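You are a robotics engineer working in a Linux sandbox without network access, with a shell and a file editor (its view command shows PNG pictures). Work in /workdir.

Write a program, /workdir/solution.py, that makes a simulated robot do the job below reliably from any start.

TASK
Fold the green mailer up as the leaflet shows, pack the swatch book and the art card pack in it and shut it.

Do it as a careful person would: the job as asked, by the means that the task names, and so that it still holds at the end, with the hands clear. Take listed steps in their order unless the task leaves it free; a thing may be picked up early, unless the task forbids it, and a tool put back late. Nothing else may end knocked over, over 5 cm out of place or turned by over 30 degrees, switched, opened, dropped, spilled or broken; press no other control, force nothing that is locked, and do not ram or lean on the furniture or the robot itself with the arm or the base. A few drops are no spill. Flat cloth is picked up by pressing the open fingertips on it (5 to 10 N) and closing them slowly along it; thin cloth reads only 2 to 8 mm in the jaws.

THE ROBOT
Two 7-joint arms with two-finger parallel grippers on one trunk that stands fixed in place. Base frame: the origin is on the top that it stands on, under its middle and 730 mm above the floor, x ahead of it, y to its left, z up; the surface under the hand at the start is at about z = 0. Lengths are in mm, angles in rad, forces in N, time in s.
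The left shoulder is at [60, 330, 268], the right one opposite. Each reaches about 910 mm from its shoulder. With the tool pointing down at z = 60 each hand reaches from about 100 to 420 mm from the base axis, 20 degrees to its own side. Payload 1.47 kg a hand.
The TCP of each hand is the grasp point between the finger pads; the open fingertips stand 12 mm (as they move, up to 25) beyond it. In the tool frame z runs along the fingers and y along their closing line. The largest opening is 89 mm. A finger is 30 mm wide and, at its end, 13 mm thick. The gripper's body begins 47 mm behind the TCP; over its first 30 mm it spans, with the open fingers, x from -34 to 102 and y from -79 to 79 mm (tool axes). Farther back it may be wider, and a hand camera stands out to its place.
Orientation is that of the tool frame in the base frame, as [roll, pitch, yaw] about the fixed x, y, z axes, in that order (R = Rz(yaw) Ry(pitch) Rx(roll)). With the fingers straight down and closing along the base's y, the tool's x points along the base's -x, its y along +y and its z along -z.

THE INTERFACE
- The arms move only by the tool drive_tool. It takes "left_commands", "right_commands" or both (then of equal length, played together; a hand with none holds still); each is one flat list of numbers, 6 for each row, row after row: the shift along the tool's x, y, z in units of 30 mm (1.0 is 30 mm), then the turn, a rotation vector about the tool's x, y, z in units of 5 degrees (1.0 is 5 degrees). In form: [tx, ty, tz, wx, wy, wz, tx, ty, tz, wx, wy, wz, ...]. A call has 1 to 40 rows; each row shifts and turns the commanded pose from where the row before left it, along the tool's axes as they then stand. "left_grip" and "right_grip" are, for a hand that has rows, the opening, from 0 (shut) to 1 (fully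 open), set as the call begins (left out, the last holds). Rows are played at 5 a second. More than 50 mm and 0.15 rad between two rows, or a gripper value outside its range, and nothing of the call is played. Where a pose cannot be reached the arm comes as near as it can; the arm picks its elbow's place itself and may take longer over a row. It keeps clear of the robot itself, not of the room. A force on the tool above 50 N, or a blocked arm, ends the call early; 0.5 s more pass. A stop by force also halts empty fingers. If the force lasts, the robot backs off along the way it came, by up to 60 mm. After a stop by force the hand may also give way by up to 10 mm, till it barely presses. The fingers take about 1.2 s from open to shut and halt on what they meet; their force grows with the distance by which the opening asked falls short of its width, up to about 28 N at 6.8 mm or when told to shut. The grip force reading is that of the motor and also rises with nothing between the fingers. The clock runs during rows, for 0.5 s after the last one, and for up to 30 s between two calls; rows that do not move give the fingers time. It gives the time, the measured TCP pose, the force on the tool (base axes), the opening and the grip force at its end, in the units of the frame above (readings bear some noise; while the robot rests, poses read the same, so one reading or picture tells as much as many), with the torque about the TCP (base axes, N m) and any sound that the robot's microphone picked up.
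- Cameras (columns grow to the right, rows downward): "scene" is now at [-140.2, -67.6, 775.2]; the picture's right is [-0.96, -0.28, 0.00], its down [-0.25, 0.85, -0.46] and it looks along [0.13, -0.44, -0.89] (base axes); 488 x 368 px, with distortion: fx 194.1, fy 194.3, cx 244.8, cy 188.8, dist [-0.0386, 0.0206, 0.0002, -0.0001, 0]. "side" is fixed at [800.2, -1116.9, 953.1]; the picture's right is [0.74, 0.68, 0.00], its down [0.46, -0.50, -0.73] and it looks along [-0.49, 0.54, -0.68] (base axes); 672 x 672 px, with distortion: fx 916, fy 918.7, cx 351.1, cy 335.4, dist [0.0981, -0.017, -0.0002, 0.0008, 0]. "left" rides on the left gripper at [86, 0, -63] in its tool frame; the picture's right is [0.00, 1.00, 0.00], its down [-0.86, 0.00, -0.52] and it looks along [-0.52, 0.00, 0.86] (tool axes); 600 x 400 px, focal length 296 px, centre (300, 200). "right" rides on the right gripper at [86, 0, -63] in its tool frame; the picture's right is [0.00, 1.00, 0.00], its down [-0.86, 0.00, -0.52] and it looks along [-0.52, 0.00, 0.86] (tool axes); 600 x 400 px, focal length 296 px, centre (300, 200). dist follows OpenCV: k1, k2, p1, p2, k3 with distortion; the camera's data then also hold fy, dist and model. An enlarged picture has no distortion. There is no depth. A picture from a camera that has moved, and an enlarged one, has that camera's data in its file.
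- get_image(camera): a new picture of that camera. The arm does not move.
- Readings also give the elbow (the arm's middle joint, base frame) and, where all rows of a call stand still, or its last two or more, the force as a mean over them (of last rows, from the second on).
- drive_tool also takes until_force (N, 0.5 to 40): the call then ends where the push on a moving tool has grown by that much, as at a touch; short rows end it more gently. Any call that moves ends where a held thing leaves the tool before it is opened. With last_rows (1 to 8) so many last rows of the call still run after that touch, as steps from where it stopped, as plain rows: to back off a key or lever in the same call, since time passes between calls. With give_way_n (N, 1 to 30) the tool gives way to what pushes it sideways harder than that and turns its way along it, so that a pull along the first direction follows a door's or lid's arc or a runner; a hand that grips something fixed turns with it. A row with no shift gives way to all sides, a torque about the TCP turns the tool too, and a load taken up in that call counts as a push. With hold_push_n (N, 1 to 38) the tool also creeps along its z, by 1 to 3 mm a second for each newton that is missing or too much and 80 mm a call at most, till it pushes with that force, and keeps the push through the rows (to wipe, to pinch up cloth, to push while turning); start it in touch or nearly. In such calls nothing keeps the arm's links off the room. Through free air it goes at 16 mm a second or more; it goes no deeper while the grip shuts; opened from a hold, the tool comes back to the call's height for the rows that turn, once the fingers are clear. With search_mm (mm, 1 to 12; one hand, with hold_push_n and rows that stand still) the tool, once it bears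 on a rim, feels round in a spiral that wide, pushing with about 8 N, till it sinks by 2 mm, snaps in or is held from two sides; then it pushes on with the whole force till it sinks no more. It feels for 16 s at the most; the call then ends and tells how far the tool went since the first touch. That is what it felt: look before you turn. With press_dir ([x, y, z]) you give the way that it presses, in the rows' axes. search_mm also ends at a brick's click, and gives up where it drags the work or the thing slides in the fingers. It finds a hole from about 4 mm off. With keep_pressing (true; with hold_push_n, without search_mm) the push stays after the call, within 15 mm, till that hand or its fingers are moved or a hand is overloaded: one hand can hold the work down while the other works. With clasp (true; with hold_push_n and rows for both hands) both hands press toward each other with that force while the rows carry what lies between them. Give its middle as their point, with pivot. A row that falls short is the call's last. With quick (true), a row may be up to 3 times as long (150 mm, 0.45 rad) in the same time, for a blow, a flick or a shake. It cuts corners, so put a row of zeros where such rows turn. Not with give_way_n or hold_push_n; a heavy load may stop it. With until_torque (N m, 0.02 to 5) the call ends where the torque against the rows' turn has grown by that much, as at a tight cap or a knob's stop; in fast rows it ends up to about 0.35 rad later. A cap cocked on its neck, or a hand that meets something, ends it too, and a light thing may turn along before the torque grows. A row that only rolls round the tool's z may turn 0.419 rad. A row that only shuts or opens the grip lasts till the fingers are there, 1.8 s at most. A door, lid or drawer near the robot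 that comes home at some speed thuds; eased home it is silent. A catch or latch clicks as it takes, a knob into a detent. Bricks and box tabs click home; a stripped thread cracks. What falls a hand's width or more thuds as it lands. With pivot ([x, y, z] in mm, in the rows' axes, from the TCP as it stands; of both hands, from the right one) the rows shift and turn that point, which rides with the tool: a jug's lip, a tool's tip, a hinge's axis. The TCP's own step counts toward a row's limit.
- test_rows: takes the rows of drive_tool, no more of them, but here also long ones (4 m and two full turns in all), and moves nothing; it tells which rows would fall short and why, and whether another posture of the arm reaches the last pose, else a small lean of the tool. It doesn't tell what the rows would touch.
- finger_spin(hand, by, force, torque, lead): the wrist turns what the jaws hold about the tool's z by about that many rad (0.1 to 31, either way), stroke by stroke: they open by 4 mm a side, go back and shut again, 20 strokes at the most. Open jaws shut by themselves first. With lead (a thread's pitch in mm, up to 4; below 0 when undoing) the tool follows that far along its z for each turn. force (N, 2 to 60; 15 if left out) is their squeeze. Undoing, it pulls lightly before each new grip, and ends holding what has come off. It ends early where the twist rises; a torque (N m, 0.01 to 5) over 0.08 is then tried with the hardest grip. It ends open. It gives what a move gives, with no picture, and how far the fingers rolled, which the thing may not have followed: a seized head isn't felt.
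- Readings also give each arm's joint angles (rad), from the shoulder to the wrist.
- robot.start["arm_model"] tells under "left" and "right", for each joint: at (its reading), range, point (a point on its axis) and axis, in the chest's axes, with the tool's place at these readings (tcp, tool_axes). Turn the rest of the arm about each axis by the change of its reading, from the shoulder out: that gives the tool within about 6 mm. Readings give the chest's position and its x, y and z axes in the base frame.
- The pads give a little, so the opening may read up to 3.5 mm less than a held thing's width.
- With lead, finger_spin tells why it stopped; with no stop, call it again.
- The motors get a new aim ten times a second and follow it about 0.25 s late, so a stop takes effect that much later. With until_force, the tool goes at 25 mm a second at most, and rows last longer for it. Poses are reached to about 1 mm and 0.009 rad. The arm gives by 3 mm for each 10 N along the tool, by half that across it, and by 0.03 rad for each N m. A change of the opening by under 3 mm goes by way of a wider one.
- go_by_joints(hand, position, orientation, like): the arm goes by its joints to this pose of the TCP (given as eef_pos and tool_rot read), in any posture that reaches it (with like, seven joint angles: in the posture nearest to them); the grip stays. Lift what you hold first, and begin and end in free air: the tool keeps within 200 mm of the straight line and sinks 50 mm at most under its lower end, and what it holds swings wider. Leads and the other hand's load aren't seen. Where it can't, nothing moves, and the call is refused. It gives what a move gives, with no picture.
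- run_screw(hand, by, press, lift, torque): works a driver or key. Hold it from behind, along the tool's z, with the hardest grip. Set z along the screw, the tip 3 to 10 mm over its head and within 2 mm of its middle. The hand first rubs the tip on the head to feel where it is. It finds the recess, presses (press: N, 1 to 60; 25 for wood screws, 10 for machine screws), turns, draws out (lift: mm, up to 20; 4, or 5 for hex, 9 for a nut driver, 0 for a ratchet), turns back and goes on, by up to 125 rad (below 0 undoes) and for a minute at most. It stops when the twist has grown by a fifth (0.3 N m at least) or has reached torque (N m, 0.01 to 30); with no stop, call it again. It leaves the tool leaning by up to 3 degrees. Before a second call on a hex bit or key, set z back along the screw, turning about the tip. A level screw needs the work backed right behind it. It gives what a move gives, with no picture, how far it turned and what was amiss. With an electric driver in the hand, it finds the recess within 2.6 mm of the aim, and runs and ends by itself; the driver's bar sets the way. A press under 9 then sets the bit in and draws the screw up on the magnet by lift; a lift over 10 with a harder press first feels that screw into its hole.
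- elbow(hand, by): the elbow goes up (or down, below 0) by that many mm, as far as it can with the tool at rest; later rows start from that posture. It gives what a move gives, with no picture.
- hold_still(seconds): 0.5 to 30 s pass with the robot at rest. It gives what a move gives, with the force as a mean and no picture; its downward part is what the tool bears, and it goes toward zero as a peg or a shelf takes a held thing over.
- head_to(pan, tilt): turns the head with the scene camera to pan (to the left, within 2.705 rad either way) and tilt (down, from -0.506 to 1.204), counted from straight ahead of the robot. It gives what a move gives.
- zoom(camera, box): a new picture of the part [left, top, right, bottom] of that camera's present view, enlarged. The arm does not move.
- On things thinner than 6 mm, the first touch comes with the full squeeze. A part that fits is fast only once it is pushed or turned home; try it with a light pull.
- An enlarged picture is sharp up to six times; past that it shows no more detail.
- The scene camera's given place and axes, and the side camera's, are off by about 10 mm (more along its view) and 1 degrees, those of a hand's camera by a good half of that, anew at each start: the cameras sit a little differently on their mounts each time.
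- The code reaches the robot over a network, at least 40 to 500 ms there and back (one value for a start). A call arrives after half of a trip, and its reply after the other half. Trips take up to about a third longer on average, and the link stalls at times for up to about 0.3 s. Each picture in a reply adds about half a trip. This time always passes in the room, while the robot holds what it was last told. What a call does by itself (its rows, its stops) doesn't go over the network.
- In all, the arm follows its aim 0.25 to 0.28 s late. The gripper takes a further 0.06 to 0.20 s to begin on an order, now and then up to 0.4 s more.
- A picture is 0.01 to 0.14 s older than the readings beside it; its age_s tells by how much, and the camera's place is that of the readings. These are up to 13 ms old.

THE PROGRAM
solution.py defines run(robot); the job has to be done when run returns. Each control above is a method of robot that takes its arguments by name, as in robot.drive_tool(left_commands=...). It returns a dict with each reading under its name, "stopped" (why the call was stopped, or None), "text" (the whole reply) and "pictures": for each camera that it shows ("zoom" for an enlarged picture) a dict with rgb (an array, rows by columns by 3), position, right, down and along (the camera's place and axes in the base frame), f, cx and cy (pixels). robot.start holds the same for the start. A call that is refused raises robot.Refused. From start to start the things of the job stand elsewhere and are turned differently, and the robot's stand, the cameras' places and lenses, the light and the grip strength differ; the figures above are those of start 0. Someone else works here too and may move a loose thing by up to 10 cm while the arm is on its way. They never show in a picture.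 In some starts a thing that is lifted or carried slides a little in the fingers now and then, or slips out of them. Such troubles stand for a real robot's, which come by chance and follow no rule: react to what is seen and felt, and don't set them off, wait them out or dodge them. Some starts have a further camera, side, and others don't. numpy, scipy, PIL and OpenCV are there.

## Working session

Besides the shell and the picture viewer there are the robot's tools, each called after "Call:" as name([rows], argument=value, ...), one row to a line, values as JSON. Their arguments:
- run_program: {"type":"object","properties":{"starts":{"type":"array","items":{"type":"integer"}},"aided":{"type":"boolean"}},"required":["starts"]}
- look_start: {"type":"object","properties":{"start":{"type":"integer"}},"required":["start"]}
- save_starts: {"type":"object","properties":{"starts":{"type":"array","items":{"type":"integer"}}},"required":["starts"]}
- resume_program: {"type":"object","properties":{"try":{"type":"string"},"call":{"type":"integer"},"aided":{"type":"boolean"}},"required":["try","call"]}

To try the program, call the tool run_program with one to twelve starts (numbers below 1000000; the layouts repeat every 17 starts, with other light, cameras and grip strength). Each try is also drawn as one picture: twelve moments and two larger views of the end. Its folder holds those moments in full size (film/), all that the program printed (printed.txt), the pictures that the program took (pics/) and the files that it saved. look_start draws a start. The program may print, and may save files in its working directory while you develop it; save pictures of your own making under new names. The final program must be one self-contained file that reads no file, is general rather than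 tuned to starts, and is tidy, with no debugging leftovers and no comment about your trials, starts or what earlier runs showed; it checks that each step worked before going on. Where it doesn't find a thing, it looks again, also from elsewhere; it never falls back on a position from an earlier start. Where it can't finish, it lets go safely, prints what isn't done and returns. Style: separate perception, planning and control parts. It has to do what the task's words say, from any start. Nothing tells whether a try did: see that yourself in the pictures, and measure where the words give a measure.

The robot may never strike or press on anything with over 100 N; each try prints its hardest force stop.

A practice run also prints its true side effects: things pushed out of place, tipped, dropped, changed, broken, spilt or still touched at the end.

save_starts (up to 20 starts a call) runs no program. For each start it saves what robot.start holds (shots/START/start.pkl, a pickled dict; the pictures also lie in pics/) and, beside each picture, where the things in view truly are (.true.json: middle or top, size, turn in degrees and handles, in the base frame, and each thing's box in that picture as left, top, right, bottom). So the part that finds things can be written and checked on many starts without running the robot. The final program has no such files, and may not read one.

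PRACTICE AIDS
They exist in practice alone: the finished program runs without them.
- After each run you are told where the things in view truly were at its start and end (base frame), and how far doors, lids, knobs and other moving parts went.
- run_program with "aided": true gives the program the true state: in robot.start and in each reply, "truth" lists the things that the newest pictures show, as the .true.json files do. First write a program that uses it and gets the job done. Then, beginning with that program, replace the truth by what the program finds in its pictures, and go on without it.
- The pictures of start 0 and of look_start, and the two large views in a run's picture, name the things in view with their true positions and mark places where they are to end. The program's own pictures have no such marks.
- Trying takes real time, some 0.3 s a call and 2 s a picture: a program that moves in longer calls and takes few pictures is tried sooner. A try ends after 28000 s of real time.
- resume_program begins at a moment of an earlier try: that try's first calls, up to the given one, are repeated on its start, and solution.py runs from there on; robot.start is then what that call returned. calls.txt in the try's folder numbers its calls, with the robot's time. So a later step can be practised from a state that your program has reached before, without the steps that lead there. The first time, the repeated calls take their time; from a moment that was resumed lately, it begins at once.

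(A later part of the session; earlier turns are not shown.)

Call:
run_program(starts=[6,5,0,4], aided=true)

```text
start 6: the program ran to its end; ended at 456 s after 230 calls; force stops 0; side effects: mailer front is still touched; picture: runs/075_start6/film.png
truly, at the start (base frame, mm): green mailer middle [265.0, -9.0, 2.0], turned 92.0 degrees; swatch book middle [246.0, -392.0, 9.0], turned 88.0 degrees; green mailer inside top [261.0, -9.0, 3.0], turned 92.0 degrees; art card pack middle [262.0, 266.0, 9.0], turned 38.0 degrees; green mailer right front ear middle [344.0, 104.0, 2.0], turned to -0.0 degrees (shut 90.0, open 0.0); green mailer front wall middle [349.0, -5.0, 2.0], turned to -0.0 degrees (shut 90.0, open 0.0); green mailer right outer wall middle [260.0, 110.0, 2.0], turned to -0.0 degrees (shut 90.0, open 0.0); green mailer right wall top middle [259.0, 144.0, 2.0], turned to 0.0 degrees (shut 90.0, open 0.0); green mailer right inner wall middle [257.0, 177.0, 2.0], turned to 0.0 degrees (shut 90.0, open 0.0); green mailer left front ear middle [353.0, -114.0, 2.0], turned to -0.0 degrees (shut 90.0, open 0.0); green mailer left inner wall middle [273.0, -195.0, 2.0], turned to 0.0 degrees (shut 90.0, open 0.0); green mailer right back ear middle [178.0, 96.0, 2.0], turned to 0.0 degrees (shut 90.0, open 0.0); green mailer left wall top middle [272.0, -161.0, 2.0], turned to 0.0 degrees (shut 90.0, open 0.0); green mailer back wall middle [181.0, -12.0, 2.0], turned to -0.0 degrees (shut 90.0, open 0.0); green mailer left outer wall middle [271.0, -128.0, 2.0], turned to -0.0 degrees (shut 90.0, open 0.0); green mailer left back ear middle [187.0, -121.0, 2.0], turned to 0.0 degrees (shut 90.0, open 0.0)
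truly, at the end (base frame, mm): green mailer middle [214.0, 28.0, 4.0], turned 105.0 degrees; swatch book middle [246.0, -392.0, 9.0], turned 88.0 degrees; green mailer inside top [211.0, 27.0, 5.0], turned 105.0 degrees; art card pack middle [254.0, -289.0, 9.0], turned 0.0 degrees; green mailer front wall middle [267.0, 43.0, 34.0], turned to 88.1 degrees (shut 90.0, open 0.0); green mailer right front ear middle [239.0, 148.0, 30.0], turned to -1.0 degrees (shut 90.0, open 0.0); green mailer right outer wall middle [184.0, 143.0, 2.0], turned to 1.4 degrees (shut 90.0, open 0.0); green mailer right wall top middle [175.0, 175.0, 2.0], turned to 1.1 degrees (shut 90.0, open 0.0); green mailer back wall middle [155.0, 13.0, 34.0], turned to 76.5 degrees (shut 90.0, open 0.0); green mailer right back ear middle [122.0, 115.0, 28.0], turned to -14.3 degrees (shut 90.0, open 0.0); green mailer left front ear middle [267.0, -46.0, 36.0], turned to 88.0 degrees (shut 90.0, open 0.0); green mailer right inner wall middle [166.0, 208.0, 3.0], turned to 1.2 degrees (shut 90.0, open 0.0); green mailer lid middle [136.0, 10.0, 114.0], turned to 0.1 degrees (shut 90.0, open 0.0); green mailer right lid wing middle [110.0, 106.0, 112.0], turned to 0.1 degrees (shut 90.0, open 0.0); green mailer left back ear middle [201.0, -67.0, 40.0], turned to 80.1 degrees (shut 90.0, open 0.0); green mailer left outer wall middle [242.0, -76.0, 30.0], turned to 50.5 degrees (shut 90.0, open 0.0)
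truly, parts that move: green mailer right front ear turns from 90 (shut) to 0 (open) degrees: -0 at the start, -2.7 to -0 on the way, -1 at the end; green mailer front wall turns from 90 (shut) to 0 (open) degrees: -0 at the start, -0 to 137.4 on the way, 88.1 at the end; green mailer right outer wall turns from 90 (shut) to 0 (open) degrees: -0 at the start, -0.1 to 2.7 on the way, 1.4 at the end; green mailer right wall top turns from 90 (shut) to 0 (open) degrees: 0 at the start, -0.6 to 2.5 on the way, 1.1 at the end; green mailer right inner wall turns from 90 (shut) to 0 (open) degrees: 0 at the start, 0 to 1.8 on the way, 1.2 at the end; green mailer left front ear turns from 90 (shut) to 0 (open) degrees: -0 at the start, -2.7 to 169 on the way, 88 at the end; green mailer left inner wall turns from 90 (shut) to 0 (open) degrees: 0 at the start, 0 to 116.9 on the way, 30.6 at the end; green mailer right back ear turns from 90 (shut) to 0 (open) degrees: 0 at the start, -37.9 to 0.1 on the way, -14.3 at the end
7 TROUBLE the outer right panel stands at 41 degrees
7 TROUBLE the outer right panel stands at 50 degrees
902s 230 calls {'go_by_joints': 149, 'head_to': 5, 'get_image': 14, 'zoom': 55, 'drive_tool': 616}

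start 5: the program ran to its end; ended at 626 s after 284 calls; force stops 0; side effects: mailer front is still touched; picture: runs/075_start5/film.png
truly, at the start (base frame, mm): green mailer middle [178.0, 62.0, 2.0], turned 126.0 degrees; swatch book middle [309.0, 343.0, 9.0], turned -54.0 degrees; green mailer inside top [175.0, 59.0, 3.0], turned 126.0 degrees; art card pack middle [288.0, -306.0, 9.0], turned -143.0 degrees; mailer leaflet middle [491.0, 12.0, 133.0], turned -97.0 degrees; green mailer left inner wall middle [287.0, -89.0, 2.0], turned to 0.0 degrees (shut 90.0, open 0.0); green mailer left front ear middle [309.0, 22.0, 2.0], turned to -0.0 degrees (shut 90.0, open 0.0); green mailer left wall top middle [268.0, -62.0, 2.0], turned to 0.0 degrees (shut 90.0, open 0.0); green mailer left outer wall middle [248.0, -35.0, 2.0], turned to -0.0 degrees (shut 90.0, open 0.0); green mailer front wall middle [246.0, 111.0, 2.0], turned to 0.0 degrees (shut 90.0, open 0.0); green mailer right front ear middle [181.0, 198.0, 2.0], turned to -0.0 degrees (shut 90.0, open 0.0); green mailer left back ear middle [175.0, -75.0, 2.0], turned to 0.0 degrees (shut 90.0, open 0.0); green mailer right outer wall middle [108.0, 158.0, 2.0], turned to -0.0 degrees (shut 90.0, open 0.0); green mailer right wall top middle [88.0, 185.0, 2.0], turned to 0.0 degrees (shut 90.0, open 0.0); green mailer right inner wall middle [69.0, 212.0, 2.0], turned to 0.0 degrees (shut 90.0, open 0.0); green mailer left lid wing middle [100.0, -117.0, 2.0], turned to 0.0 degrees (shut 90.0, open 0.0)
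truly, at the end (base frame, mm): green mailer middle [215.0, 24.0, 9.0], turned 105.0 degrees; swatch book middle [255.0, -289.0, 9.0], turned 0.0 degrees; green mailer inside top [211.0, 23.0, 10.0], turned 105.0 degrees; art card pack middle [257.0, -365.0, 9.0], turned -180.0 degrees; green mailer front wall middle [268.0, 41.0, 39.0], turned to 88.0 degrees (shut 90.0, open 0.0); green mailer right front ear middle [240.0, 145.0, 30.0], turned to -0.9 degrees (shut 90.0, open 0.0); green mailer right outer wall middle [184.0, 139.0, 2.0], turned to 2.7 degrees (shut 90.0, open 0.0); green mailer right wall top middle [175.0, 172.0, 2.0], turned to 1.3 degrees (shut 90.0, open 0.0); green mailer back wall middle [158.0, 11.0, 39.0], turned to 81.5 degrees (shut 90.0, open 0.0); green mailer right back ear middle [124.0, 113.0, 29.0], turned to -16.9 degrees (shut 90.0, open 0.0); green mailer left front ear middle [267.0, -48.0, 44.0], turned to 88.3 degrees (shut 90.0, open 0.0); green mailer right lid wing middle [119.0, 109.0, 114.0], turned to 0.1 degrees (shut 90.0, open 0.0); green mailer lid middle [145.0, 13.0, 121.0], turned to 0.1 degrees (shut 90.0, open 0.0); green mailer right inner wall middle [167.0, 204.0, 2.0], turned to 1.2 degrees (shut 90.0, open 0.0); green mailer left back ear middle [204.0, -67.0, 47.0], turned to 82.6 degrees (shut 90.0, open 0.0); green mailer left outer wall middle [243.0, -78.0, 40.0], turned to 51.0 degrees (shut 90.0, open 0.0)
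truly, parts that move: green mailer left inner wall turns from 90 (shut) to 0 (open) degrees: 0 at the start, 0 to 120.6 on the way, 27.2 at the end; green mailer left front ear turns from 90 (shut) to 0 (open) degrees: -0 at the start, -3.6 to 168.6 on the way, 88.3 at the end; green mailer left wall top turns from 90 (shut) to 0 (open) degrees: 0 at the start, -0.2 to 63 on the way, 23.1 at the end; green mailer left outer wall turns from 90 (shut) to 0 (open) degrees: -0 at the start, -1.8 to 90.4 on the way, 51 at the end; green mailer front wall turns from 90 (shut) to 0 (open) degrees: 0 at the start, 0 to 137.6 on the way, 88 at the end; green mailer right front ear turns from 90 (shut) to 0 (open) degrees: -0 at the start, -3.6 to 0.5 on the way, -0.9 at the end; green mailer left back ear turns from 90 (shut) to 0 (open) degrees: 0 at the start, -39.7 to 157.8 on the way, 82.6 at the end; green mailer right outer wall turns from 90 (shut) to 0 (open) degrees: -0 at the start, -0 to 2.8 on the way, 2.7 at the end
7 TROUBLE the tabs did not click into their slots
7 TROUBLE the outer right panel stands at 51 degrees
1088s 284 calls {'go_by_joints': 197, 'head_to': 5, 'get_image': 24, 'zoom': 81, 'drive_tool': 698}

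start 0: the program ran to its end; ended at 86 s after 40 calls; force stops 0; side effects: none; picture: runs/075_start0/film.png
truly, at the start (base frame, mm): green mailer middle [239.0, -383.0, 2.0], turned 114.0 degrees; swatch book middle [101.0, -643.0, 9.0], turned -60.0 degrees; green mailer inside top [235.0, -384.0, 3.0], turned 114.0 degrees; art card pack middle [17.0, -121.0, 9.0], turned 112.0 degrees; green mailer left lid wing middle [125.0, -541.0, 2.0], turned to 0.0 degrees (shut 90.0, open 0.0); green mailer tuck flap middle [13.0, -482.0, 2.0], turned to -0.0 degrees (shut 90.0, open 0.0); green mailer left back ear middle [207.0, -516.0, 2.0], turned to 0.0 degrees (shut 90.0, open 0.0); green mailer lid middle [86.0, -450.0, 2.0], turned to -0.0 degrees (shut 90.0, open 0.0); green mailer right front ear middle [271.0, -250.0, 2.0], turned to -0.0 degrees (shut 90.0, open 0.0); green mailer left inner wall middle [314.0, -553.0, 2.0], turned to 0.0 degrees (shut 90.0, open 0.0); green mailer left wall top middle [301.0, -523.0, 2.0], turned to 0.0 degrees (shut 90.0, open 0.0); green mailer left outer wall middle [287.0, -492.0, 2.0], turned to -0.0 degrees (shut 90.0, open 0.0); green mailer back wall middle [161.0, -417.0, 2.0], turned to -0.0 degrees (shut 90.0, open 0.0); green mailer front wall middle [316.0, -349.0, 2.0], turned to 0.0 degrees (shut 90.0, open 0.0); mailer leaflet middle [-201.0, -443.0, 133.0], turned 88.0 degrees; green mailer right inner wall middle [164.0, -213.0, 2.0], turned to 0.0 degrees (shut 90.0, open 0.0)
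truly, at the end (base frame, mm): green mailer middle [239.0, -383.0, 2.0], turned 114.0 degrees; swatch book middle [101.0, -643.0, 9.0], turned -60.0 degrees; green mailer inside top [235.0, -384.0, 3.0], turned 114.0 degrees; art card pack middle [17.0, -121.0, 9.0], turned 112.0 degrees
truly, parts that move: green mailer left lid wing turns from 90 (shut) to 0 (open) degrees: 0 at the start, 0 to 0 on the way, 0 at the end; green mailer tuck flap turns from 90 (shut) to 0 (open) degrees: -0 at the start, -0 to -0 on the way, -0 at the end; green mailer left back ear turns from 90 (shut) to 0 (open) degrees: 0 at the start, 0 to 0 on the way, 0 at the end; green mailer lid turns from 90 (shut) to 0 (open) degrees: -0 at the start, -0 to -0 on the way, -0 at the end; green mailer right front ear turns from 90 (shut) to 0 (open) degrees: -0 at the start, -0 to -0 on the way, -0 at the end; green mailer left inner wall turns from 90 (shut) to 0 (open) degrees: 0 at the start, 0 to 0 on the way, 0 at the end; green mailer left wall top turns from 90 (shut) to 0 (open) degrees: 0 at the start, 0 to 0 on the way, 0 at the end; green mailer left outer wall turns from 90 (shut) to 0 (open) degrees: -0 at the start, -0 to -0 on the way, -0 at the end
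1 TROUBLE the left hand was stopped again and again
1 TROUBLE the left arm has no clear way
144s 40 calls {'go_by_joints': 44, 'drive_tool': 15, 'head_to': 6, 'get_image': 9, 'zoom': 16}

start 4: the program ran to its end; ended at 407 s after 185 calls; force stops 1, the hardest at 50 N; side effects: none; picture: runs/075_start4/film.png
truly, at the start (base frame, mm): green mailer middle [75.0, -149.0, 2.0], turned -166.0 degrees; swatch book middle [200.0, -546.0, 9.0], turned 40.0 degrees; green mailer inside top [76.0, -153.0, 3.0], turned -166.0 degrees; art card pack middle [144.0, 44.0, 9.0], turned 12.0 degrees; green mailer left inner wall middle [256.0, -104.0, 2.0], turned to 0.0 degrees (shut 90.0, open 0.0); green mailer left wall top middle [223.0, -112.0, 2.0], turned to 0.0 degrees (shut 90.0, open 0.0); green mailer left outer wall middle [191.0, -120.0, 2.0], turned to -0.0 degrees (shut 90.0, open 0.0); green mailer left front ear middle [160.0, -42.0, 2.0], turned to -0.0 degrees (shut 90.0, open 0.0); green mailer left back ear middle [201.0, -204.0, 2.0], turned to 0.0 degrees (shut 90.0, open 0.0); green mailer tuck flap middle [135.0, -389.0, 2.0], turned to -0.0 degrees (shut 90.0, open 0.0)
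truly, at the end (base frame, mm): green mailer middle [193.0, -39.0, 2.0], turned 146.0 degrees; swatch book middle [200.0, -546.0, 9.0], turned 40.0 degrees; green mailer inside top [190.0, -42.0, 3.0], turned 146.0 degrees; art card pack middle [255.0, 291.0, 9.0], turned 0.0 degrees; green mailer back wall middle [146.0, -109.0, 2.0], turned to -0.0 degrees (shut 90.0, open 0.0); green mailer lid middle [100.0, -178.0, 2.0], turned to -0.0 degrees (shut 90.0, open 0.0); green mailer left back ear middle [237.0, -168.0, 2.0], turned to 0.3 degrees (shut 90.0, open 0.0); green mailer left lid wing middle [183.0, -233.0, 2.0], turned to 0.2 degrees (shut 90.0, open 0.0); green mailer right lid wing middle [17.0, -124.0, 2.0], turned to 0.2 degrees (shut 90.0, open 0.0); green mailer right back ear middle [56.0, -48.0, 2.0], turned to 0.3 degrees (shut 90.0, open 0.0); green mailer tuck flap middle [56.0, -244.0, 2.0], turned to 0.0 degrees (shut 90.0, open 0.0); green mailer left outer wall middle [292.0, -104.0, 2.0], turned to 0.0 degrees (shut 90.0, open 0.0); green mailer left wall top middle [320.0, -123.0, 2.0], turned to -0.1 degrees (shut 90.0, open 0.0); green mailer right outer wall middle [93.0, 27.0, 2.0], turned to 0.0 degrees (shut 90.0, open 0.0); green mailer front wall middle [239.0, 32.0, 2.0], turned to 0.8 degrees (shut 90.0, open 0.0); green mailer left inner wall middle [348.0, -141.0, 2.0], turned to 0.1 degrees (shut 90.0, open 0.0)
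truly, parts that move: green mailer left inner wall turns from 90 (shut) to 0 (open) degrees: 0 at the start, -0.1 to 0.2 on the way, 0.1 at the end; green mailer left wall top turns from 90 (shut) to 0 (open) degrees: 0 at the start, -0.2 to 0 on the way, -0.1 at the end; green mailer left outer wall turns from 90 (shut) to 0 (open) degrees: -0 at the start, -1.8 to 0.1 on the way, 0 at the end; green mailer left front ear turns from 90 (shut) to 0 (open) degrees: -0 at the start, -0 to 0.3 on the way, 0.3 at the end; green mailer left back ear turns from 90 (shut) to 0 (open) degrees: 0 at the start, 0 to 0.3 on the way, 0.3 at the end; green mailer tuck flap turns from 90 (shut) to 0 (open) degrees: -0 at the start, -0 to -0 on the way, 0 at the end; green mailer left lid wing turns from 90 (shut) to 0 (open) degrees: 0 at the start, 0 to 0.3 on the way, 0.2 at the end; green mailer lid turns from 90 (shut) to 0 (open) degrees: -0 at the start, -0 to 0.2 on the way, -0 at the end
2 TROUBLE stopped in row 9 (right hand): the force on the tool passed its limit at 50 N (the reading
2 TROUBLE the left hand was stopped again and again
643s 185 calls {'go_by_joints': 200, 'drive_tool': 239, 'head_to': 5, 'get_image': 14, 'zoom': 55}
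```

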